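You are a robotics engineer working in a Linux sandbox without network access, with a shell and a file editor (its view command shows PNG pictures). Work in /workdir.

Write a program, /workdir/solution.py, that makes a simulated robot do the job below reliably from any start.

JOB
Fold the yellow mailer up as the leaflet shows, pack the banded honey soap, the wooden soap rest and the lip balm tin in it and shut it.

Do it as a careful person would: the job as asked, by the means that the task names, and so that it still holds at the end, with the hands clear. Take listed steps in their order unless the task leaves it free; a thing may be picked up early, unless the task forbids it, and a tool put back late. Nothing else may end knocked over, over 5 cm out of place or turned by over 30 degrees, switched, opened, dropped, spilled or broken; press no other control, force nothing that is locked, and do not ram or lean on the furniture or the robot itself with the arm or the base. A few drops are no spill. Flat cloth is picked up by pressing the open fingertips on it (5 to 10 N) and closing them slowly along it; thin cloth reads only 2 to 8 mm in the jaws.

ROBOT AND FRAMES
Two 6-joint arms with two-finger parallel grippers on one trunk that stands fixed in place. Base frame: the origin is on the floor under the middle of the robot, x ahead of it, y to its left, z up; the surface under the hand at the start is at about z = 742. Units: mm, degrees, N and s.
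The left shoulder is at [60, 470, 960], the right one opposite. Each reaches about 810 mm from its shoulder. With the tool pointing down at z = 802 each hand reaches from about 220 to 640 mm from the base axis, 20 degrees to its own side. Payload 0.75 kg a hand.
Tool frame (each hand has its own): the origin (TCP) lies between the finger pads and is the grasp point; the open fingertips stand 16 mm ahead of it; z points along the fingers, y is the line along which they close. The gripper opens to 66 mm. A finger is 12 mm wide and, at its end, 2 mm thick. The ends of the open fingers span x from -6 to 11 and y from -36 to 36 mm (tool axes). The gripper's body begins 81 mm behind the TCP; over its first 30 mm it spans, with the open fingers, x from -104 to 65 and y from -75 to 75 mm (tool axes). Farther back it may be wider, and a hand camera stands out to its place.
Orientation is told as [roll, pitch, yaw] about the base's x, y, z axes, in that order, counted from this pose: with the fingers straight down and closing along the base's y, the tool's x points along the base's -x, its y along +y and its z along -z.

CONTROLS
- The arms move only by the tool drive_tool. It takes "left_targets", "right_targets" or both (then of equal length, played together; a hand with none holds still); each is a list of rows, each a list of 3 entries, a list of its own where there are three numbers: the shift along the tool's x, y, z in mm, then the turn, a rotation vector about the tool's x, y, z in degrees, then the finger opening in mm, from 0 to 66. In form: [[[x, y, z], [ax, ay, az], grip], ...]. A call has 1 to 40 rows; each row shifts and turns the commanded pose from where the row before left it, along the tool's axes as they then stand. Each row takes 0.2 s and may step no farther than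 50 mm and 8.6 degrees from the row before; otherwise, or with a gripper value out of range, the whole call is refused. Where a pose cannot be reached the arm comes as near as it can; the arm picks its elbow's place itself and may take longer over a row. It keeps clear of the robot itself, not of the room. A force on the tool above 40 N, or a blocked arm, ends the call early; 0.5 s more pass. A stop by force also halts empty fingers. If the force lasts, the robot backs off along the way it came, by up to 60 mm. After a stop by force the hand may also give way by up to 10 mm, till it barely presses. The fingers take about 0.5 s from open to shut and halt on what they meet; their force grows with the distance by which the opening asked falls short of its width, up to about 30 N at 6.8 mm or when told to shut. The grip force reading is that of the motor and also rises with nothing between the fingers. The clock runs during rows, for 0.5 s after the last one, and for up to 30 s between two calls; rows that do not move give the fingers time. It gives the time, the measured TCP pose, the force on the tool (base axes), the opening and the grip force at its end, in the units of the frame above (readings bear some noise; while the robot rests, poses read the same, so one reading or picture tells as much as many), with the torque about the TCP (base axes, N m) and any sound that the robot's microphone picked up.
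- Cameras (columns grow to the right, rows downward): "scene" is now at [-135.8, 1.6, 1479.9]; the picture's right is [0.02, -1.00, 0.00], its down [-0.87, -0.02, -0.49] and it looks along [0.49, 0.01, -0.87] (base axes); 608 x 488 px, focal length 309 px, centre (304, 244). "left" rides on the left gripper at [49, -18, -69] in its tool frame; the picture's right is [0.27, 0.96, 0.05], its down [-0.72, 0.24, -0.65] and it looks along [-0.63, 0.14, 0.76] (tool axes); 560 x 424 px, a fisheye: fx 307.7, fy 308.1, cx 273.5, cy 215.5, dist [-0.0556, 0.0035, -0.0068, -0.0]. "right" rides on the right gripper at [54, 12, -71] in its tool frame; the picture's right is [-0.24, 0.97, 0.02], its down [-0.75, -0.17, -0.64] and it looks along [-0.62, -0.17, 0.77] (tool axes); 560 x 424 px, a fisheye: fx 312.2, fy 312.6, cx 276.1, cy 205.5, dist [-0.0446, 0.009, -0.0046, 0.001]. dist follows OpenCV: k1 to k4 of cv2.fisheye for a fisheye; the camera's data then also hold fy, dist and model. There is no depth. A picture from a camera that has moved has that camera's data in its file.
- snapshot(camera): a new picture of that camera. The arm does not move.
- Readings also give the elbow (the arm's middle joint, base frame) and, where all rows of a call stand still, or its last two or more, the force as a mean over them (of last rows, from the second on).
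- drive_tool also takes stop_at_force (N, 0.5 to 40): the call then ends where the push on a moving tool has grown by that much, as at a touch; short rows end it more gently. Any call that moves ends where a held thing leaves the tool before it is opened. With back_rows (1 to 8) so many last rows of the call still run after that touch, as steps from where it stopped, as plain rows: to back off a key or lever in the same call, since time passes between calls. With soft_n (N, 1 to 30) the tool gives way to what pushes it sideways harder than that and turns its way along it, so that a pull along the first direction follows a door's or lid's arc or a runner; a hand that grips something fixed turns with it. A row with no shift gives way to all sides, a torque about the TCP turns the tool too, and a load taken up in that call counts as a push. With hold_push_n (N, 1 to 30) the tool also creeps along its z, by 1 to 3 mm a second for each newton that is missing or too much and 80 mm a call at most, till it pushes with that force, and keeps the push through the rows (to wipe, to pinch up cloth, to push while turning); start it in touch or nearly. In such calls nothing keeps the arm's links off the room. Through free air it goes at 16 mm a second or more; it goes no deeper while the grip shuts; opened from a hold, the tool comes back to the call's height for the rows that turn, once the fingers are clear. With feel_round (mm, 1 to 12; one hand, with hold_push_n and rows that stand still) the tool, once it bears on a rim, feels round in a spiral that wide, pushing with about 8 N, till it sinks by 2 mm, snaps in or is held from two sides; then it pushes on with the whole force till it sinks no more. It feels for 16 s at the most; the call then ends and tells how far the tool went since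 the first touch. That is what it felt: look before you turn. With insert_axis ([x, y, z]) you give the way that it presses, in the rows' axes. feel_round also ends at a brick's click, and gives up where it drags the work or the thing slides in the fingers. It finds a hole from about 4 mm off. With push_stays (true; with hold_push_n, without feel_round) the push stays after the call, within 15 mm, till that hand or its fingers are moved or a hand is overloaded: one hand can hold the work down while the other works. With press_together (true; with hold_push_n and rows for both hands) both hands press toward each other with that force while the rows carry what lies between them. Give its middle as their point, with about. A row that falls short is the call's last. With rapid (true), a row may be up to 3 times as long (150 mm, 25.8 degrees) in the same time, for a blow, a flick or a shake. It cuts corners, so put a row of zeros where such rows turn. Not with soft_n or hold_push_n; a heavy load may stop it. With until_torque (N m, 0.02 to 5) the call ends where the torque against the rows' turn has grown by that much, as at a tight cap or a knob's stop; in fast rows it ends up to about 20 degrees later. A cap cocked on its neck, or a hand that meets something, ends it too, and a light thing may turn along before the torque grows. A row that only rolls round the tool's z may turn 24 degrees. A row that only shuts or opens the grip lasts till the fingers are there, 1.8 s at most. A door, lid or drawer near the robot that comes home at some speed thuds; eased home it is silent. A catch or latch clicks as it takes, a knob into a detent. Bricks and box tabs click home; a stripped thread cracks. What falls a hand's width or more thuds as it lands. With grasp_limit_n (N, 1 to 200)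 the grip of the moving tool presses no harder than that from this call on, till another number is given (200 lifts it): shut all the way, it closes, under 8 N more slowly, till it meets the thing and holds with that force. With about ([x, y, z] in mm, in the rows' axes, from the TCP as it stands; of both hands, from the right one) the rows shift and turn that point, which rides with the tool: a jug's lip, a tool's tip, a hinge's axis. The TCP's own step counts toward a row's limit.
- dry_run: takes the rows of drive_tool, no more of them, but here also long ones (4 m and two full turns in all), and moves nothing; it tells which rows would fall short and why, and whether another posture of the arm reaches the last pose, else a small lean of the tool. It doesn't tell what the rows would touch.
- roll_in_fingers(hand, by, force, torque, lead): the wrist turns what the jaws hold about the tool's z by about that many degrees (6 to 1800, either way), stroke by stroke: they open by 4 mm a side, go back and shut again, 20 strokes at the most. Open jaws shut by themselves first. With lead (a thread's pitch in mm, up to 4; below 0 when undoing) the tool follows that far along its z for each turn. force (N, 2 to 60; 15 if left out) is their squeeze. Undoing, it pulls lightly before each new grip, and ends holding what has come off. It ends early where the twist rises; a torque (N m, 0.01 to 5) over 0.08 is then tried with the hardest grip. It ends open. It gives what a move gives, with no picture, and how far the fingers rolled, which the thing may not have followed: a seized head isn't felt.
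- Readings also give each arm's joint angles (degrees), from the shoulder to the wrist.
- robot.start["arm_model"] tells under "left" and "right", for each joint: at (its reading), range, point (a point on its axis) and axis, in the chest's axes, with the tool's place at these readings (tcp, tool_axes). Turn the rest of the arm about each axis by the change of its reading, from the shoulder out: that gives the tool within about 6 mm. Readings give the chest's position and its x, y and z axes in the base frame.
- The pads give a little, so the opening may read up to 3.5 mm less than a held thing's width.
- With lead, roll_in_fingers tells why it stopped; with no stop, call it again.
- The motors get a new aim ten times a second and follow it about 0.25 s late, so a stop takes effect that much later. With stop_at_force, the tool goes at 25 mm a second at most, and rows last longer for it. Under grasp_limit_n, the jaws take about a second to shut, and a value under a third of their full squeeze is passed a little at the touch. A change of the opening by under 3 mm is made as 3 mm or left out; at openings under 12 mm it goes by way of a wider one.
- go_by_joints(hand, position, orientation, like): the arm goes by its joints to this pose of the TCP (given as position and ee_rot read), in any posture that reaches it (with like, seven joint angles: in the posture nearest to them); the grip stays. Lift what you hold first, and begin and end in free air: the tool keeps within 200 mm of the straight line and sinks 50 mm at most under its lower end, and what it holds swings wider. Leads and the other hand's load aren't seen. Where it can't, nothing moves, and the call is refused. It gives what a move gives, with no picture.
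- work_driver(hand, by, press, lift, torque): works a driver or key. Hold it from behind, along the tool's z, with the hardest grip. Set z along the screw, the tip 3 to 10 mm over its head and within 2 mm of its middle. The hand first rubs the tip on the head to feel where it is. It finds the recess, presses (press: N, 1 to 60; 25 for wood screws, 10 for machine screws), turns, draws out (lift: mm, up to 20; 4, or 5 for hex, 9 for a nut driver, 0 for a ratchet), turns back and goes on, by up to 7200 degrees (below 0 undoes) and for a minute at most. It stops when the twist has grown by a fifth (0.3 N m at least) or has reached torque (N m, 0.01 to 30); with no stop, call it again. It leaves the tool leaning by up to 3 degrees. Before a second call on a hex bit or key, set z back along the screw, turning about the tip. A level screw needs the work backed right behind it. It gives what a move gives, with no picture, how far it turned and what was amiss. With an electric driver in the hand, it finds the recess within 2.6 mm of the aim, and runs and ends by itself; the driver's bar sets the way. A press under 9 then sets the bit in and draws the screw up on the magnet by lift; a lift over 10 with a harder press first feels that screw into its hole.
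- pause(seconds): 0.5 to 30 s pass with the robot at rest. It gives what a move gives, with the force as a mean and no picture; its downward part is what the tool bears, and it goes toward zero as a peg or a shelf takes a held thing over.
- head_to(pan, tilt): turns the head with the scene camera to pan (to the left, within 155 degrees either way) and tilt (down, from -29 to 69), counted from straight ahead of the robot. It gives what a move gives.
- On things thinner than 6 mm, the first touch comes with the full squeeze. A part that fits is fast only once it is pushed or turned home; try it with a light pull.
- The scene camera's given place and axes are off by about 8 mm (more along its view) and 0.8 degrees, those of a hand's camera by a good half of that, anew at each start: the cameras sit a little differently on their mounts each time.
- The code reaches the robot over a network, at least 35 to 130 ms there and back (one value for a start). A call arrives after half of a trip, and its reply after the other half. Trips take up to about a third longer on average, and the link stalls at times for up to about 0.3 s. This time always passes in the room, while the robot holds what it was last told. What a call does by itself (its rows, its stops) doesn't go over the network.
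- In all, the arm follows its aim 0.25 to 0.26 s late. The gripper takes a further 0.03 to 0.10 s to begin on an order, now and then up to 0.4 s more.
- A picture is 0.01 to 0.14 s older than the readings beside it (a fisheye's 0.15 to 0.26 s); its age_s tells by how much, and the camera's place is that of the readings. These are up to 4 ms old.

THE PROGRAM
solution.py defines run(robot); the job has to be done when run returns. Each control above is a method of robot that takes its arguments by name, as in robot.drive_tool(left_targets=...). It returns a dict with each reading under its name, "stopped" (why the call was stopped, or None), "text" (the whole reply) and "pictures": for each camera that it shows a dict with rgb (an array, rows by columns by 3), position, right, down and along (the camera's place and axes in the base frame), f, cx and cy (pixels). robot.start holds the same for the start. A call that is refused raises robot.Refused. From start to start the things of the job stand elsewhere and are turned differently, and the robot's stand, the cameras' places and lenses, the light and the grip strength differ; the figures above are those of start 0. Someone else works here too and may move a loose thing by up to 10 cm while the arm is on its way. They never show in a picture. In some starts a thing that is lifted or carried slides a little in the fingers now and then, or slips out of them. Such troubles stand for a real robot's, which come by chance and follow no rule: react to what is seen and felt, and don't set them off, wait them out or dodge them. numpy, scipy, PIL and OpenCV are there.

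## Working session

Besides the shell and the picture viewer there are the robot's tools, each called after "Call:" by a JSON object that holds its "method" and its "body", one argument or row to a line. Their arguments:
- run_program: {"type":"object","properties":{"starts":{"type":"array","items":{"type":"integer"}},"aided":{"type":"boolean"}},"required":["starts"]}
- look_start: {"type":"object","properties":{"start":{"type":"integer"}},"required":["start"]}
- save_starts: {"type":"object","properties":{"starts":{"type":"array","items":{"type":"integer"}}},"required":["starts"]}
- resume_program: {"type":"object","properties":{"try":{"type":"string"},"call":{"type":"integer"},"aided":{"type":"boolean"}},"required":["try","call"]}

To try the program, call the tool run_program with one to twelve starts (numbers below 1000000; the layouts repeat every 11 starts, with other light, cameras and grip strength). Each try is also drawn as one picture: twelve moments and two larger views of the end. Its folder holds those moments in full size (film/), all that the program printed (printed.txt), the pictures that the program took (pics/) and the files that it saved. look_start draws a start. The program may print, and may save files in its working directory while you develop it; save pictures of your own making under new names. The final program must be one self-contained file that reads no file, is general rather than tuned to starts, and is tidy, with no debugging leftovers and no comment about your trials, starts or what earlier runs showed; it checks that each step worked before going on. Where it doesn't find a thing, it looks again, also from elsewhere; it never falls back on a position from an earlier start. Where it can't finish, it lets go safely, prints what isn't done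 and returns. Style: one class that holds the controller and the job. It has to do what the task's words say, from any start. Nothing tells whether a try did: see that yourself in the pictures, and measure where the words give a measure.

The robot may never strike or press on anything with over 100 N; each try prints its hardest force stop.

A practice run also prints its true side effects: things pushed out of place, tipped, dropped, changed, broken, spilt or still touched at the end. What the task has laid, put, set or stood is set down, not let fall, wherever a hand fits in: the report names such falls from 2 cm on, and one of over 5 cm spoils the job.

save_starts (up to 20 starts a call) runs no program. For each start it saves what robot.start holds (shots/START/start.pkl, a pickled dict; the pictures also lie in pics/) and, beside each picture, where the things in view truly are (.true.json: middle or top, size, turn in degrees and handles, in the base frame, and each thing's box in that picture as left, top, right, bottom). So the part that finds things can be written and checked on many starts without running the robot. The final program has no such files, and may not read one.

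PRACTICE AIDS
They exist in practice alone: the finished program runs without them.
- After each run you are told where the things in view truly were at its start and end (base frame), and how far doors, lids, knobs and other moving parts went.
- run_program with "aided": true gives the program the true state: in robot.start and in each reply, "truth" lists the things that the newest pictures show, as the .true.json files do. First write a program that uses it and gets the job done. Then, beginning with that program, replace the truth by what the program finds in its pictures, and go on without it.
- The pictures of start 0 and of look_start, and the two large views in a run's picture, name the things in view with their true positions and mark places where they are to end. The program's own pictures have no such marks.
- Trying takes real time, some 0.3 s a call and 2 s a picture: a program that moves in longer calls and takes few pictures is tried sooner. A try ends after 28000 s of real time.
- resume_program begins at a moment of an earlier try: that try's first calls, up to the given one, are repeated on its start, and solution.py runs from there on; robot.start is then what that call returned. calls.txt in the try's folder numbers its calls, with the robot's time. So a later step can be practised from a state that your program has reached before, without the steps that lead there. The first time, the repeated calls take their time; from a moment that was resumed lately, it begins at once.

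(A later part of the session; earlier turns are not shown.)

View /workdir/view/m.png

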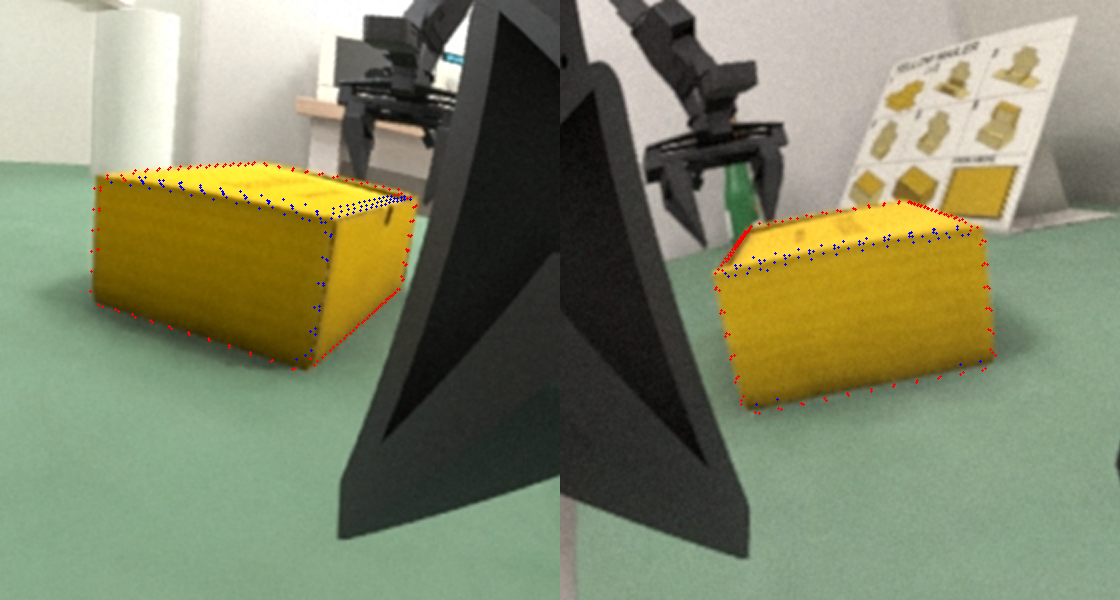

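```bash
cd /workdir && ls && wc -l src/* && cat src/a_head.py src/c_move.py src/cc_box.py
```

```text
build.py
dev.py
devbase.py
e1.py
e10.py
e2.py
e3.py
e4.py
e5.py
e6.py
e7.py
e8.py
e9.py
ed.py
f_fold_old.txt
hull.py
it.py
mont.py
off.py
p
pics
q
runs
s
shots
solution.py
src
start0
t.py
view
vt.py
  118 src/a_head.py
   38 src/b_kin.py
  199 src/c_move.py
   88 src/cc_box.py
  248 src/d_see.py
  118 src/e_locate.py
   61 src/ee_things.py
  125 src/f_fold.py
   55 src/g_ears.py
   80 src/h_sides.py
  145 src/i_pack.py
   88 src/j_lid.py
  192 src/k_job.py
 1555 total
"""Folds a roll-end mailer from its flat blank, packs three things in it and shuts it."""
import re
from contextlib import suppress
from functools import partial

import cv2
import numpy as np
from scipy.ndimage import map_coordinates
from scipy.optimize import least_squares
from scipy.spatial import cKDTree

HANDS = ("left", "right")
SIDE = {"left": 1.0, "right": -1.0}
OTHER = {"left": "right", "right": "left"}
TOOL_DOWN = np.diag([-1.0, 1.0, -1.0])
UP = np.array([0.0, 0.0, 1.0])

# The arm, in mm: shoulder, upper arm, forearm, wrist to TCP, and the fingertips in the tool frame.
SHOULDER = np.array([60.0, 470.0, 960.0])
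UPPER_ARM = np.array([59.55, 0.0, 300.0])
FOREARM = 300.0
HAND = 199.7
TIP = np.array([2.5, 0.0, 16.0])
JOINT_LOW = np.array([-175.0, -104.0, 2.0, -175.0, -105.0, -175.0])
JOINT_HIGH = np.array([175.0, 71.0, 178.0, 175.0, 126.0, 175.0])

JOINT_SLACK = np.array([0.08, 0.78, 0.42, 0.3, 0.3, 0.25])  # degrees that friction holds each joint back
JOINT_SPRING = np.array([1.1, 4.0, 3.7, 1.3, 1.8, 0.2])  # N m per degree

# The usual length, width and height of the things to pack, and the mat's colour.
SOAP, REST, TIN = "banded honey soap", "wooden soap rest", "lip balm tin"
THINGS = {SOAP: (74.0, 52.0, 21.5), REST: (84.0, 55.0, 17.0), TIN: (47.5, 47.5, 18.0)}
MAT = np.array([85.0, 112.0, 100.0])

TRIES = 4  # of each step
GAZES = ((3, 55), (25, 55), (-20, 55), (3, 40))  # the head's pan and tilt

CARD = 3.0
SIDE_CREASES = (" outer wall", " wall top", " inner wall")
CREASES = ("front wall", "back wall", "lid", "tuck flap") + tuple(
    f"{side} {part}" for side in HANDS
    for part in ("front ear", "back ear", "outer wall", "wall top", "inner wall", "lid wing"))


def cos(degrees):
    return np.cos(np.radians(degrees))


def sin(degrees):
    return np.sin(np.radians(degrees))


def turn(axis, degrees):
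    """Rotation matrix about the x (0), y (1) or z (2) axis."""
    c, s = cos(degrees), sin(degrees)
    i, j = (axis + 1) % 3, (axis + 2) % 3
    m = np.eye(3)
    m[i, i], m[i, j], m[j, i], m[j, j] = c, -s, s, c
    return m


def from_rotvec(degrees):
    return cv2.Rodrigues(np.radians(np.asarray(degrees, float)))[0]


def to_rotvec(matrix):
    axis = np.array([matrix[2, 1] - matrix[1, 2], matrix[0, 2] - matrix[2, 0], matrix[1, 0] - matrix[0, 1]]) / 2
    sine, cosine = np.linalg.norm(axis), (np.trace(matrix) - 1) / 2
    if cosine < -0.99:
        return np.degrees(cv2.Rodrigues(np.ascontiguousarray(matrix))[0].ravel())
    return np.degrees(axis * (np.arctan2(sine, cosine) / sine if sine > 1e-12 else 1.0))


def unit(v):
    v = np.asarray(v, float)
    return v / (np.linalg.norm(v, axis=-1, keepdims=True) + 1e-12)


def damped(errors, scale):
    """Errors for a fit, with those well over the scale counting for little."""
    return np.sign(errors) * scale * np.sqrt(np.log1p((errors / scale) ** 2))


class Unfinished(Exception):
    """A step of the job could not be done."""


class Hindered(Unfinished):
    """A move was cut short; the step may be tried again."""


class MailerJob:
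    """The controller of the two arms and the job that they do."""

    def __init__(self, robot):
        self.robot = robot
        self.reading = robot.start
        self.zero = {h: np.zeros(6) for h in HANDS}
        self.mount = {c: np.zeros(6) for c in HANDS + ("scene",)}
        self.command = {h: self.read_joints(h) for h in HANDS}
        self.aim = {h: self.read_joints(h) for h in HANDS}
        self.sag = {h: np.array([0.0, -0.6, 0.2, 0.0, 0.0, 0.0]) for h in HANDS}
        self.drag = {h: np.zeros(6) for h in HANDS}
        self.push = {h: np.zeros(3) for h in HANDS}
        self.grip = {h: 66.0 for h in HANDS}
        self.origin = np.array([350.0, 0.0, 742.0])
        self.yaw = 0.0
        self.home = np.array([380.0, 0.0])
        self.size = np.array([200.0, 108.0, 57.0])
        self.folds = dict.fromkeys(CREASES, 0.0)
        self.touches = []
        self.clicks = 0
        self.loose = set()
        self.agreed = 0.0
        self.model = self.make_model()
        self.gaze = GAZES[0]
        self.packed = {}

    def lowest(self, hand, q):
        """True height of the lowest corner of the shut fingertips at these motor angles."""
        position, axes = self.forward(hand, q + self.zero[hand])
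        return (position + axes @ TIP)[2] - np.abs(axes[2, :2]) @ [5.0, 1.5]

    def jacobian(self, hand, q):
        """Motion of the fingertips in mm per radian of each joint."""
        def tips(angles):
            position, axes = self.forward(hand, angles)
            return position + axes @ TIP
        return np.degrees([(tips(q + step) - tips(q)) / 0.01 for step in 0.01 * np.eye(6)]).T

    def joints_for(self, hand, tip, axes, near=None):
        """Motor angles that truly bring the fingertips to this pose."""
        near = np.array([0, 0, 0, 0, 60.0, 0]) if near is None else near
        return self.inverse(hand, tip - axes @ TIP, axes, near) - self.zero[hand]

    def aimed(self, hand):
        position, axes = self.forward(hand, self.aim[hand] + self.zero[hand])
        return position + axes @ TIP, axes

    def stretch(self, hand, tip, axes):
        """Distance from the shoulder to the wrist at this pose."""
        return np.linalg.norm(tip - axes @ TIP - axes[:, 2] * HAND - SHOULDER * [1, SIDE[hand], 1])

    # ------------------------------------------------------------------ motion

    def send(self, plans, **options):
        """Plays motor angles and openings, row by row."""
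        plans = {hand: self.short_rows(hand, plan) for hand, plan in plans.items()}
        first, count = 0, max(len(plan) for plan in plans.values())
        while first < count:
            targets = {}
            for hand, plan in plans.items():
                position, axes = self.forward(hand, self.command[hand])
                rows = []
                for k in range(first, min(first + 40, count)):
                    self.command[hand], self.grip[hand] = plan[min(k, len(plan) - 1)]
                    to, to_axes = self.forward(hand, self.command[hand])
                    rows.append([(axes.T @ (to - position)).tolist(), to_rotvec(axes.T @ to_axes).tolist(), float(self.grip[hand])])
                    position, axes = to, to_axes
                targets[hand + "_targets"] = rows
            self.reading = self.robot.drive_tool(**targets, **options)
            self.clicks += self.reading["text"].count("click")
            first += 40
            if self.reading["stopped"] or "out of reach" in self.reading["text"]:
                idle = {hand: [(self.command[hand], self.grip[hand])] for hand in HANDS if hand not in plans}
                self.command = {hand: self.read_joints(hand) for hand in HANDS}
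                harmless = re.search(r"row (\d+).*held thing left", self.reading["text"])
                if not harmless:
                    self.aim, self.push = dict(self.command), {hand: np.zeros(3) for hand in HANDS}
                    raise Hindered("a hand was stopped on its way")
                if idle:
                    self.send(idle)
                first += int(harmless.group(1)) - 41
                return self.send({hand: plan[min(first, len(plan) - 1):] for hand, plan in plans.items()}, **options)

    def short_rows(self, hand, plan):
        """The plan, with rows put in where one would step too far."""
        rows, last = [], self.command[hand]
        for q, grip in plan:
            (position, axes), (to, to_axes) = self.forward(hand, last), self.forward(hand, q)
            parts = int(max(np.linalg.norm(to - position) / 44, np.linalg.norm(to_rotvec(axes.T @ to_axes)) / 7)) + 1
            rows += [(last + (q - last) * (k + 1) / parts, grip) for k in range(parts)]
            last = q
        return rows

    def within_reach(self, hand, tip, axes):
        """These tool axes, with the wrist leant toward the arm as far as the arm's length calls for."""
        away = unit(tip - SHOULDER * [1, SIDE[hand], 1] - 250 * UP)
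        while axes[:, 2] @ away < 0.99 and (self.stretch(hand, tip, axes) > 588 or self.joints_for(hand, tip, axes)[1] > 66):
            axes = from_rotvec(0.4 * unit(np.cross(axes[:, 2], away))) @ axes
        return axes

    def motor_aim(self, hand):
        """What to ask of the motors so that the soft joints come to the aim and push as wanted."""
        q = self.aim[hand] + self.sag[hand] + JOINT_SLACK * self.drag[hand]
        if self.push[hand].any():
            q = q + self.jacobian(hand, self.aim[hand]).T @ self.push[hand] / 1000 / JOINT_SPRING
        return np.clip(q, JOINT_LOW, JOINT_HIGH)

    def plan(self, hand, stations, step):
        """Rows through the stations: dicts with any of tip, axes, grip, push, step and wait."""
        rows, grip = [], self.grip[hand]
        for station in stations:
            start, (tip, axes), push = self.aim[hand], self.aimed(hand), self.push[hand]
            to = station.get("tip", tip)
            to_axes = self.within_reach(hand, to, station.get("axes", axes))
            to_push = np.asarray(station.get("push", np.zeros(3) if "tip" in station else push), float)
            grip = station.get("grip", grip)
            swing = to_rotvec(axes.T @ to_axes)
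            end = self.joints_for(hand, to, to_axes, start * [1, 1, 1, 0, 0, 0.5] + [0, 0, 0, 0, 60, 0])
            wide = np.linalg.norm(swing) > 40 or np.abs(end - start)[3:].max() > 60
            turning = np.abs(end - start)[3:].sum() * 0.7 + np.abs(end - start)[:3].max() * 0.5 if wide else 0
            turning = max(turning, np.linalg.norm(swing))
            count = int(max(1, np.ceil(np.linalg.norm(to - tip) / station.get("step", step)), np.ceil(turning / 6)))
            for share in np.arange(1, count + 1) / count:
                if wide:
                    near = start + share * (end - start)
                    now = self.forward(hand, near + self.zero[hand])[1]
                else:
                    near, now = self.aim[hand], axes @ from_rotvec(share * swing)
                point = tip + share * (to - tip)
                q = self.joints_for(hand, point, self.within_reach(hand, point, now), near)
                self.drag[hand] = np.clip(self.drag[hand] + (q - self.aim[hand]) / 0.12, -1, 1)
                self.aim[hand], self.push[hand] = q, push + share * (to_push - push)
                rows.append((self.motor_aim(hand), grip))
            rows += [rows[-1]] * station.get("wait", 0)
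        return rows

    def move_both(self, stations, step=30.0, free=False, **options):
        """Takes each hand through its stations. After a move in free air the joints' sag is learnt."""
        self.send({hand: self.plan(hand, path, step) for hand, path in stations.items()}, **options)
        if free:
            for hand in stations:
                self.sag[hand] = self.sag[hand] + 0.6 * np.clip(self.aim[hand] - self.read_joints(hand), -0.8, 0.8)

    def move(self, hand, *stations, step=30.0, free=False, **options):
        self.move_both({hand: stations}, step, free, **options)

    def dwell(self, seconds):
        self.reading = self.robot.pause(seconds=seconds)

    def miss(self, hand):
        return self.tip(hand)[0] - self.aimed(hand)[0]

    def settle(self, hand, within=1.5):
        """Corrects the hand in free air until it is where it was sent."""
        for _ in range(3):
            if np.linalg.norm(self.miss(hand)) < within:
                break
            error = self.aim[hand] - self.read_joints(hand)
            self.drag[hand] = np.where(np.abs(error) > 0.07, np.sign(error), self.drag[hand] * 0.5)
            self.send({hand: [(self.motor_aim(hand), self.grip[hand])]})
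            self.sag[hand] = self.sag[hand] + 0.6 * np.clip(self.aim[hand] - self.read_joints(hand), -0.8, 0.8)

    @staticmethod
    def attitude(hand, ahead, inward, spin, back=0.0):
        """Tool axes: turned by spin about the vertical, the tips swung ahead and inward, then all tilted back.

        The angles are those of the left hand; the right hand gets their mirror image."""
        side = SIDE[hand]
        return turn(1, back) @ from_rotvec([-inward * side, -ahead, 0]) @ turn(2, spin * side) @ TOOL_DOWN

    def in_room(self, point):
        """From the mailer's frame (to its back, to its left, up; from the table under its middle) to the base frame."""
        return self.origin + np.asarray(point, float) @ turn(2, self.yaw).T

    def in_mailer(self, point):
        return (point - self.origin) @ turn(2, self.yaw)

    def at(self, hand, point, attitude, jaw=0.0, push=(0, 0, 0), **more):
        """A station in the mailer's frame, mirrored for the right hand.

        jaw picks the point between the fingertips that is meant, in mm along their line of closing."""
        mirror = np.array([1, SIDE[hand], 1])
        axes = turn(2, self.yaw) @ self.attitude(hand, *attitude)
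        point = self.in_room(mirror * point)
        axes = self.within_reach(hand, point - axes[:, 1] * jaw * SIDE[hand], axes)
        tip = point - axes[:, 1] * jaw * SIDE[hand]
        return dict(tip=tip, axes=axes, push=turn(2, self.yaw) @ (mirror * push), **more)

    def parked(self, hand):
        return dict(tip=np.array([290.0, 370.0 * SIDE[hand], 1030.0]), axes=self.attitude(hand, 0, 0, -45))

    def lookout(self, hand, height=165.0):
        """The hand's place at its own side, from which its camera sees the mailer."""
        return dict(tip=np.array([335.0, 265 * SIDE[hand] + 0.8 * self.origin[1], self.origin[2] + height]), axes=self.attitude(hand, 5, 25, -75))

    def aside(self, *hands):
        """Lifts hands over the work and takes them to their lookouts."""
        self.move_both({h: [dict(tip=self.aimed(h)[0] + 30 * UP), self.lookout(h), dict(grip=66, wait=2)] for h in hands}, step=40, free=True)

    def park(self):
        self.move_both({h: [dict(tip=np.r_[self.aimed(h)[0][:2], 1030.0]), self.parked(h)] for h in HANDS}, step=40, free=True)

    def go_by_joints(self, hand, tip, axes):
        q = self.joints_for(hand, tip, axes)
        position, axes = self.forward(hand, q)
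        m = axes @ TOOL_DOWN
        angles = np.degrees([np.arctan2(m[2, 1], m[2, 2]), -np.arcsin(m[2, 0]), np.arctan2(m[1, 0], m[0, 0])])
        like = np.insert(q * np.where([1, 0, 0, 1, 0, 1], -SIDE[hand], 1), 2, 0)
        self.reading = self.robot.go_by_joints(hand=hand, position=position.tolist(), orientation=angles.tolist(), like=like.tolist())
        self.command[hand] = self.aim[hand] = self.read_joints(hand)

    def back_off(self):
        """After a move was cut short: lets go of the card and brings both hands to their lookouts in their usual posture."""
        for hand in HANDS:
            with suppress(Hindered):
                self.move(hand, dict(tip=self.tip(hand)[0], grip=max(self.grip[hand], 24), wait=2))
        for hand in sorted(HANDS, key=lambda h: -self.tip(h)[0][2]):
            lookout = self.lookout(hand)
            above = self.tip(hand)[0] + (8, 0, 100)
            for tip in (above, np.r_[lookout["tip"][:2], max(above[2], lookout["tip"][2] + 50)]):
                with suppress(Hindered):
                    self.move(hand, dict(tip=tip), step=12)
            with suppress(self.robot.Refused):
                self.go_by_joints(hand, lookout["tip"] + 50 * UP, lookout["axes"])

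    # ------------------------------------------------------------------ the mailer's shape

    @staticmethod
    def cut(size):
        """The measures of the blank that follow from the mailer's length, width and height."""
        length, width, height = size
        return dict(a=width / 2, b=length / 2, h=height, ear=0.44 * width + 2, lid=width - 4, lid_b=length / 2 - 12.4,
                    wing=0.86 * height, tuck=0.9 * height, tuck_b=length / 2 - 16, top=7.0, inner=height - 2.7)

    def pattern(self):
        """Each panel of the flat blank: its parent, a point of its crease, the way out from there, its corners."""
        c = self.cut(self.size)
        a, b, h, ear, lid, lid_b, wing, tuck_b = (c[k] for k in ("a", "b", "h", "ear", "lid", "lid_b", "wing", "tuck_b"))
        wall, top = a + h, b + h + c["top"]
        end = wall + lid + c["tuck"]

        def whole(half, mirror):
            return np.vstack([half, np.array(half[::-1]) * mirror])
        panels = {
            "base": (None, (0, 0), (1, 0), whole([(-a, b), (a, b)], (1, -1))),
            "front wall": ("base", (-a, 0), (-1, 0), whole([(-wall, b - 3), (-a, b - 3)], (1, -1))),
            "back wall": ("base", (a, 0), (1, 0), whole([(a, b - 3), (wall, b - 3)], (1, -1))),
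            "lid": ("back wall", (wall, 0), (1, 0), whole([(wall, lid_b), (wall + lid, lid_b)], (1, -1))),
            "tuck flap": ("lid", (wall + lid, 0), (1, 0), whole(
                [(wall + lid, tuck_b), (end - 20, tuck_b), (end - 6, tuck_b - 6), (end, tuck_b - 20)], (1, -1)))}
        back_ear = np.array([(a + 2.5, 0), (a + 2.5, ear - 4), (a + 6, ear), (a + 0.68 * h, ear),
                             (wall - 3.5, ear / 2), (wall - 1.7, 0)]) + (0, b - 3)
        sided = {
            "front ear": ("front wall", b - 3, back_ear * (-1, 1)),
            "back ear": ("back wall", b - 3, back_ear),
            "outer wall": ("base", b, whole([(a + 1.4, b), (a + 1.4, b + h)], (-1, 1))),
            "wall top": ("{} outer wall", b + h, whole([(a - 2.5, b + h), (a - 2.5, top)], (-1, 1))),
            "inner wall": ("{} wall top", top, whole([(a - 2.5, top), (a - 5.3, top + c["inner"])], (-1, 1))),
            "lid wing": ("lid", lid_b, np.array([(2, 0), (7, 0.36 * wing), (0.17 * lid, 0.6 * wing), (0.45 * lid, wing),
                                                 (0.79 * lid, wing), (lid - 6.4, 0)]) + (wall, lid_b))}
        for side, sign in SIDE.items():
            for part, (parent, crease, corners) in sided.items():
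                panels[f"{side} {part}"] = parent.format(side), (0, sign * crease), (0, sign), corners * (1, sign)
        return panels

    def make_model(self):
        """Points round each panel of the blank, with the edge's direction and outward normal, and the panels' bounds."""
        pattern, rows = self.pattern(), []
        bounds = np.zeros((len(pattern), 8, 3))
        for panel, (_, _, _, corners) in enumerate(pattern.values()):
            for k, (start, end) in enumerate(zip(corners, np.roll(corners, -1, 0))):
                along, length = unit(end - start), np.linalg.norm(end - start)
                out = along[::-1] * (1, -1)
                out *= np.sign(out @ (start - corners.mean(0)))
                bounds[panel, k] = *out, -out @ start
                count = int(length / 11) + 1
                rows += [(panel, share and length / count, *(start + share * (end - start)), *along, *out)
                         for share in np.r_[0, (np.arange(count) + 0.5) / count]]
        rows = np.array(rows)
        return dict(pattern=pattern, bounds=bounds, panel=rows[:, 0].astype(int), length=rows[:, 1], flat=rows[:, 2:].reshape(-1, 3, 2))

    def state(self):
        return np.r_[self.origin[:2], self.yaw, [self.folds[name] for name in CREASES]]

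    def adopt(self, state):
        self.origin, self.yaw, self.folds = np.r_[state[:2], self.origin[2]], state[2], dict(zip(CREASES, state[3:]))

    def frames(self, state):
        """Each panel's axes and shift in the base frame. state holds x, y, yaw and the creases' angles."""
        folds = dict(zip(CREASES, state[3:]), base=0.0)
        frames = {None: (turn(2, state[2]), np.r_[state[:2], self.origin[2] + CARD / 2])}
        for name, (parent, point, out, _) in self.model["pattern"].items():
            axes, shift = frames[parent]
            swung = axes @ (turn(1, -out[0] * folds[name]) if out[0] else turn(0, out[1] * folds[name]))
            frames[name] = swung, shift + (axes - swung)[:, :2] @ point
        del frames[None]
        return [np.array(part) for part in zip(*frames.values())]

    def outline(self, frames):
        """The model's points, the edges' directions and outward normals and the panels' normals, in the base frame."""
        axes, shift = (part[self.model["panel"]] for part in frames)
        points, along, out = np.einsum("nij,nkj->kni", axes[:, :, :2], self.model["flat"])
        return points + shift, along, out, axes[:, :, 2]

    def first_hit(self, frames, eye, rays):
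        """How far each ray runs before it meets a panel."""
        axes, shift = frames
        start, way = np.einsum("pi,pij->pj", eye - shift, axes), rays @ axes
        far = -start[:, 2:] / (way[..., 2] + 1e-9)
        spots = start[:, None, :2] + far[..., None] * way[..., :2]
        bounds = self.model["bounds"]
        inside = (spots @ bounds[..., :2].transpose(0, 2, 1) + bounds[:, None, :, 2] < 1).all(2)
        return np.where(inside & (far > 0), far, np.inf).min(0)
```

```bash
cd /workdir && cat src/f_fold.py src/g_ears.py src/h_sides.py
```

```text
    # ------------------------------------------------------------------ holding and shifting the mailer

    def feel_card(self, *hands):
        """Lowers shut fingers till they rest on the flat card, and notes where they touch."""
        for _ in range(12):
            free = [h for h in hands if self.miss(h)[2] < 4]
            if not free:
                self.touches += [(h, self.read_joints(h)) for h in hands]
                return
            self.move_both({h: [dict(tip=self.aimed(h)[0] - 5 * UP)] for h in free})
        raise Unfinished("the table was not felt")

    def touch_blank(self):
        """Sets both hands' fingertips on the flat blank, one at each side. Gives the spots, in the mailer's frame."""
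        c = self.cut(self.size)

        def spot(hand):
            side_wall, back_ear = (self.in_room((u, (c["b"] + v) * SIDE[hand], 0)) for u, v in ((15, c["h"] / 2), (c["a"] + c["h"] / 2, 12)))
            return side_wall if side_wall[0] > 275 else back_ear
        self.move_both({h: [dict(tip=spot(h) + z * UP, axes=self.attitude(h, 0, 0, 0), grip=0, step=step)
                            for z, step in ((100, 40), (14 if self.touches else 32, 15))] for h in HANDS}, free=True)
        self.feel_card(*HANDS)
        return {h: self.in_mailer(self.tip(h)[0]) for h in HANDS}

    def drag_blank(self):
        """Drags the flat blank to its place, square to the robot."""
        spots = self.touch_blank()
        paths = {h: [dict(tip=self.in_room(spots[h]), push=-7 * UP, step=4, wait=2)] for h in HANDS}
        start, start_yaw = self.origin, self.yaw
        count = int(max(np.linalg.norm(self.home - start[:2]) + 2.3 * abs(start_yaw), 30) / 6)
        for share in np.arange(1, count + 1) / count:
            self.origin, self.yaw = start + share * np.r_[self.home - start[:2], 0], start_yaw * (1 - share)
            for hand, path in paths.items():
                tip = self.in_room(spots[hand])
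                path.append(dict(tip=tip, axes=self.attitude(hand, 0, 0, 0), push=3.5 * unit(tip - path[-1]["tip"]) - 7 * UP))
        self.move_both(paths)
        self.let_go(*HANDS)

    def hold(self, hand, u, v, attitude, force, via=(0, 0, 100)):
        """Presses the card on the table with the fingertips."""
        self.move(hand, self.at(hand, np.add((u, v, 0), via), attitude, grip=0, step=40),
                  self.at(hand, (u + via[0], v, 16), attitude, step=15), self.at(hand, (u, v, 14), attitude, step=8), free=True)
        self.move(hand, self.at(hand, (u, v, CARD + 1), attitude, step=4), dict(push=-force * UP, wait=1))

    def let_go(self, *hands, rise=80.0, out=0.0):
        """Takes the push away and lifts the hands."""
        self.move_both({h: [dict(tip=self.tip(h)[0], wait=1), dict(tip=self.tip(h)[0] + 8 * UP, step=4),
                            dict(tip=self.tip(h)[0] + (0, out * SIDE[h], rise), step=20)] for h in hands})

    def expect_card(self, hand, layers=1):
        if self.reading[hand + "_grip_width"] < CARD * layers - 2.2:
            raise Hindered(f"the card is not in the {hand} hand's jaws")

    def lift_edge(self, hand, edge, out, force, radius, angle):
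        """Lifts an edge of the flat blank with the pad of one finger pressed against it, so far that it stays off the table."""
        edge, out = np.array([*edge, 0.0]), np.array([*out, 0.0])

        def at(away, up, **more):
            return self.at(hand, edge + away * out + up * UP, *(((6, 0, -90), -33) if out[0] else ((0, 4, 0), 33)), **more)
        self.move(hand, at(8, 80, grip=66, step=40), at(8, 12, step=15), free=True)
        self.move(hand, at(8, -1, step=4), *[at(-2, -1, push=-share * force * out, step=3) for share in (0.4, 0.7, 1)])
        self.move(hand, at(-2, 3, push=-force * out, step=2),
                  *[at(radius * (cos(t) - 1) - 2, radius * sin(t), push=200 / radius * cos(t) * UP - force * cos(t) * out)
                    for t in np.linspace(0, angle, 5)[1:]], step=6)
        self.move(hand, at(12, radius * sin(angle) + 5, step=8))

    # ------------------------------------------------------------------ front and back wall

    def on_wall(self, sense, angle, radius, v):
        """A point on the outer face of the front (sense -1) or back wall (1), folded by this angle."""
        return np.array([sense * (self.size[1] / 2 + radius * cos(angle) + CARD / 2 * sin(angle)), v,
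                         radius * sin(angle) + CARD / 2 * (1 - cos(angle))])

    def raise_back(self):
        """Folds the back wall's crease right over: the base is turned over onto the lid, then the whole is set upright."""
        c = self.cut(self.size)
        a, b, h = c["a"], c["b"], c["h"]
        radius = 2 * a + h
        self.hold("right", a + 0.65 * h, b - 25, (-15, 30, 0), 15)
        self.locate("left")
        self.lift_edge("left", (-a - h, -25), (-1, 0), 5, radius, 25)

        def against(t, force, off=0.0):
            ahead, inward, v, down, grip = (np.interp(t, (30, 90), ends) for ends in ((12, 2), (4, 38), (-25, 50), (14, 28), (66, 20)))
            return self.at("left", (a - radius * cos(t) + 3 - off, v, radius * sin(t) - down), (ahead, inward, -90), -grip / 2,
                           grip=grip, push=(force, 0, 0))

        def pinched(tilt, wall, shift, force, v=50, inward=38, **more):
            point = (a + shift - 2 * a * cos(tilt) - (h - 30) * cos(wall), v, 2 * a * sin(tilt) + (h - 30) * sin(wall) + 2)
            return self.at("left", point, (0, inward, -90, wall - 90), push=-force * UP, **more)
        self.move("left", against(7, 0, 16), against(4.5, 0, 16), step=12)
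        self.move("left", *[against(t, 4) for t in (4.5, 4.5, 10, 20, 30)], *[against(t, 2) for t in range(40, 91, 10)], step=8)
        self.move("left", pinched(92, 92, 0, 0, grip=8, wait=1), dict(grip=0, wait=2), dict(push=-4 * UP))
        self.expect_card("left")
        self.move("right", dict(push=0 * UP, wait=1), self.at("right", (a + h, b, 30), (-5, 35, 0), step=10),
                  self.at("right", (a + h, b + 130, 150), (-5, 20, -20)))
        self.move("left", pinched(100, 95, 5, 3), pinched(114, 100, 8, 2), pinched(130, 108, -5, 2), pinched(143, 120, -20, 4), step=8)
        self.dwell(9)
        self.move("left", pinched(115, 105, -15, 0), pinched(90, 85, -15, 0), pinched(72, 70, -15, 0), dict(grip=18, wait=1),
                  pinched(72, 70, -15, 0, 25, 0), dict(grip=0, wait=3), step=10)
        self.move("left", pinched(80, 52, -30, 0, 25, 0), pinched(55, 52, 0, 0, 25, 0), step=8)
        self.move("left", pinched(35, 60, 0, 2, 25, 0), pinched(15, 80, 0, 3, 25, 0), step=8)
        self.move("left", pinched(0, 95, 0, 3, 25, 0), pinched(0, 115, 0, 4, 25, 0), step=8)
        self.move("left", pinched(0, 75, 0, 0, 25, 0), dict(grip=40, wait=1))
        self.let_go("left")

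    def raise_front(self):
        c = self.cut(self.size)
        a, b, h = c["a"], c["b"], c["h"]
        self.hold("right", h - a + 8, b - 22, (-3, 38, 25), 12)
        self.locate("left")

        def against(t, force):
            grip, radius, ahead, inward = (np.interp(t, (30, 80), ends) for ends in ((66, 24), (h - 3, h - 10), (12, 20), (0, 15)))
            v = np.interp(t, (60, 120), (54 - b, 68 - b))
            return self.at("left", self.on_wall(-1, t, radius, v) - max(12 * cos(t), 0) * UP, (ahead, inward, -90), -grip / 2, grip=grip,
                           push=force * np.array([sin(max(t, 70)), 0, cos(max(t, 70))]))
        self.move("left", *[self.at("left", (-a - h - 3, 54 - b, z), (12, 0, -90), -33, grip=66) for z in (100, 25)], free=True)
        self.move("left", *[against(t, 3) for t in range(40, 111, 10)], step=5)
        self.move("left", against(125, 4), against(140, 5), step=5)
        self.move_both({"left": [against(160, 10)], "right": [dict(push=-4 * UP)]}, step=5)
        self.dwell(9)
        self.move("left", *[against(t, 0) for t in (125, 100, 90)], self.at("left", self.on_wall(-1, 65, h, 68 - b), (20, 15, -90), -12), step=8)
        self.let_go(*HANDS)

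    # ------------------------------------------------------------------ ears

    def round_ear(self, sense, height, radius, angle):
        """A point on a circle about the crease of a front (sense -1) or back ear (1), this far up its wall."""
        wall = self.folds["back wall" if sense > 0 else "front wall"]
        along, inward = np.array([sense * cos(wall), 0, sin(wall)]), np.array([-sense * sin(wall), 0, cos(wall)])
        corner = np.array([sense * self.size[1] / 2, self.size[0] / 2 - 3 + radius * cos(angle), CARD / 2])
        return corner + height * along + radius * sin(angle) * inward

    def on_front_wall(self, hand, angle, out=0.0, **more):
        """A station with the jaws round the front wall when it stands at this angle."""
        radius = self.size[2] - 26 + out
        point = (-self.size[1] / 2 - radius * cos(angle), self.size[0] / 2 - 50, radius * sin(angle) + CARD / 2)
        return self.at(hand, point, (0, 12, 90, max(angle, 70) - 90), **more)

    def hold_front_wall(self, hand, angle):
        """Takes the mailer by its front wall, brings it to its place and holds it down, with that wall at this angle."""
        now = self.folds["front wall"]
        self.move(hand, self.on_front_wall(hand, now, 80, grip=44), self.on_front_wall(hand, now, step=15), free=True)
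        self.move(hand, dict(grip=0, wait=2), self.on_front_wall(hand, angle), step=4)
        self.expect_card(hand)
        self.folds["front wall"] = angle
        if np.linalg.norm(self.origin[:2] - self.home) > 12 or abs(self.yaw) > 4:
            self.origin, self.yaw = np.r_[self.home, self.origin[2]], 0.0
        self.move(hand, self.on_front_wall(hand, angle), dict(push=-6 * UP, wait=1), step=5)

    def unhand(self, *hands):
        """Opens the jaws round a wall and lifts them off it."""
        self.move_both({h: [dict(push=0 * UP), dict(grip=40, wait=2), dict(tip=self.aimed(h)[0] + 75 * UP, step=15)] for h in hands})

    def fold_front_ear(self, hand):
        """One finger walks the ear round to the inside of the wall, then the jaws pinch it flat."""
        wall = self.round_ear(-1, 25, 28, 180)
        start = self.round_ear(-1, 25, 33, min(self.folds[hand + " front ear"], 45)) - (32, 0, 0)

        def finger(point, **more):
            grip = np.clip(point[0] - wall[0] + 28, 15, 66)
            return self.at(hand, point, (0, 8, 90), -grip / 2, grip=grip, **more)
        self.move(hand, finger(start + 70 * UP), finger(start, step=15), free=True)
        self.move(hand, *[finger(self.round_ear(-1, 25, 33, t)) for t in range(-10, 151, 20)], step=8)
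        self.move(hand, self.at(hand, wall + (3, 0, 0), (0, 8, 90), grip=20), dict(grip=0, wait=3), step=5)
        self.move(hand, finger(wall + (12, 0, 0)), *[finger(self.round_ear(-1, 30, 33, t)) for t in (130, 100, 70, 50)],
                  finger(self.round_ear(-1, 30, 33, 50) + 70 * UP, step=20), step=12)

    def fold_back_ear(self, hand):
        """The shut fingers walk the ear round and press it on the foot of the wall."""
        def finger(t, force=0.0, **more):
            height, *attitude = (np.interp(t, (30, 90, 140), ends) for ends in ((16, 14, 12), (-8, 9, 13), (52, 34, 8), (-90, -135, -165)))
            return self.at(hand, self.round_ear(1, height, 36, t), attitude, grip=0, push=(force, 0, 0), **more)
        start = self.round_ear(1, 20, 40, 0) + (22, 0, 0)
        self.move(hand, *[self.at(hand, start + off, (-12, 52, -90), grip=0) for off in ((0, 45, 70), (0, 30, 12))], free=True)
        self.move(hand, self.at(hand, start, (-12, 52, -90)), *[finger(t) for t in range(10, 91, 20)], step=8)
        self.move(hand, *[finger(t) for t in range(110, 151, 20)], finger(164, 2.5, wait=2), step=8)
        self.move(hand, *[finger(t) for t in (140, 110, 80, 60)], self.at(hand, self.round_ear(1, 14, 60, 45) + 70 * UP, (0, 35, -90)), step=12)

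    # ------------------------------------------------------------------ side walls

    def raise_side(self, hand):
        """Raises an outer side wall. The other hand tips the mailer up by its front wall to let the fingers under the edge."""
        c = self.cut(self.size)
        b, radius, holder = c["b"], c["h"] + c["top"] + c["inner"], OTHER[hand]

        def finger(v, z, force=0.0):
            u, inward, spin = (np.interp(z, (0, 100), ends) for ends in ((-15, -10), (36, 24), (0, 30)))
            return self.at(hand, (u, v, z), (0, inward, spin), grip=0, push=(0, -force, 0))
        self.hold_front_wall(holder, 80)
        self.locate(hand)
        self.move(hand, finger(b + radius + 12, 100), finger(b + radius + 12, 20), free=True)
        self.move_both({holder: [dict(tip=self.aimed(holder)[0] + 28 * UP)], hand: [finger(b + radius + 10, 4)]}, step=6)
        self.move(hand, finger(b + radius - 6, 4, 1.5), step=4)
        self.move_both({holder: [self.on_front_wall(holder, 88, step=4), dict(push=-7 * UP)], hand: [finger(b + radius - 8, 12, 1.5)]}, step=2)
        self.move(hand, *[finger(b + radius * cos(t) - 3, radius * sin(t) - 18, max(2 - t / 30, 0)) for t in (20, 30, 45, 60, 75)],
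                  finger(b - 8, radius - 30), step=8)
        self.move(holder, self.on_front_wall(holder, 88, push=-5 * UP, wait=2), step=3)
        self.move(hand, finger(b + 40, radius - 30), finger(b + 110, radius - 35), finger(b + 130, radius + 20), step=12)
        self.unhand(holder)

    def astride(self, hand, grip, height, **more):
        """A station with the outer finger on the outside of the upright side wall."""
        return self.at(hand, (-6, self.size[0] / 2 + 2, height), (10, grip / 12 - 1, -180), -grip / 2, grip=grip, **more)

    def roll_side(self, hand):
        """Rolls the inner half of a raised side wall over the ears. Ends with the double wall in the jaws."""
        c = self.cut(self.size)
        b, h, radius = c["b"], c["h"], c["inner"] - 14

        def outside(v, z, **more):
            return self.at(hand, (-6, b + v, z), (10, 5, -180), 33, grip=66, **more)

        def finger(outer, inner):
            return outside(h * cos(outer) + radius * cos(inner) + 3 * sin(inner), h * sin(outer) + radius * sin(inner) + 3 - 2 * cos(inner))
        slopes, spans = np.cumsum([self.folds[hand + part] for part in SIDE_CREASES]), np.array([h, c["top"], c["inner"]])
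        end, height = max(zip(np.cumsum(spans * cos(slopes)), np.cumsum(spans * sin(slopes))))
        under = max(0.8 * height - 4, 8)
        self.move(hand, outside(end + 22, 125), outside(end + 22, under, step=15), free=True)
        if self.miss(hand)[2] > 5:
            raise Hindered("the fingers came down on the side wall")
        self.move(hand, outside(0.8 * end, under + 4), *[finger(*angles) for angles in ((45, 70), (62, 100), (72, 130), (80, 160))], step=8)
        self.move(hand, finger(85, 180), finger(87, 197), step=5)
        if self.miss(hand)[2] > 7:
            self.move(hand, finger(85, 170), finger(70, 120), step=6)
            raise Hindered("the inner wall caught on the way down")
        self.move(hand, self.astride(hand, 44, h - 28), self.astride(hand, 36, 13), step=4)

    def lock_side(self, hand):
        """Squeezes the double wall shut at its foot, then eases the grip and strokes down till the tabs click into their slots."""
        wanted = self.clicks + 2
        self.move(hand, *[self.astride(hand, grip, 14, wait=2) for grip in (24, 16, 10)], step=4)
        for _ in range(5):
            self.move(hand, self.astride(hand, 10, 20, step=4), dict(grip=6.5, wait=4), dict(push=-15 * UP, wait=5),
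                      dict(grip=9.7, wait=6))
            if self.clicks >= wanted:
                break
        self.move(hand, self.astride(hand, 10, 16, step=4))

    def press_wall_top(self, hand):
        """Presses the inner edge of a side wall's top, so that the tabs go right home."""
        def top(above, **more):
            return self.at(hand, (-12, self.size[0] / 2 - 7, self.size[2] + CARD + above), (14, -5, -100), **more)
        self.move(hand, top(40), top(12, grip=0, step=10, wait=2), free=True)
        self.move(hand, top(0, step=4), dict(push=-10 * UP, wait=5))
        self.let_go(hand, rise=40)

    def draw_back_wall(self, hand):
        """Takes a back ear and turns it down onto the base, which sets the back wall upright."""
        a = self.size[1] / 2

        def on(t, **more):
            point = (a - 30 * sin(t) + 28 * cos(t), self.size[0] / 2 - 3, 30 * cos(t) + 28 * sin(t) + CARD / 2)
            return self.at(hand, point, (t - 66, 0, -180), **more)
        now = self.folds["back wall"]
        above = on(now, grip=44)
        self.move(hand, dict(above, tip=above["tip"] + 70 * UP), on(now, step=15), free=True)
        self.move(hand, dict(grip=0, wait=2), on(90, push=-5 * UP, wait=1), step=3)
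```

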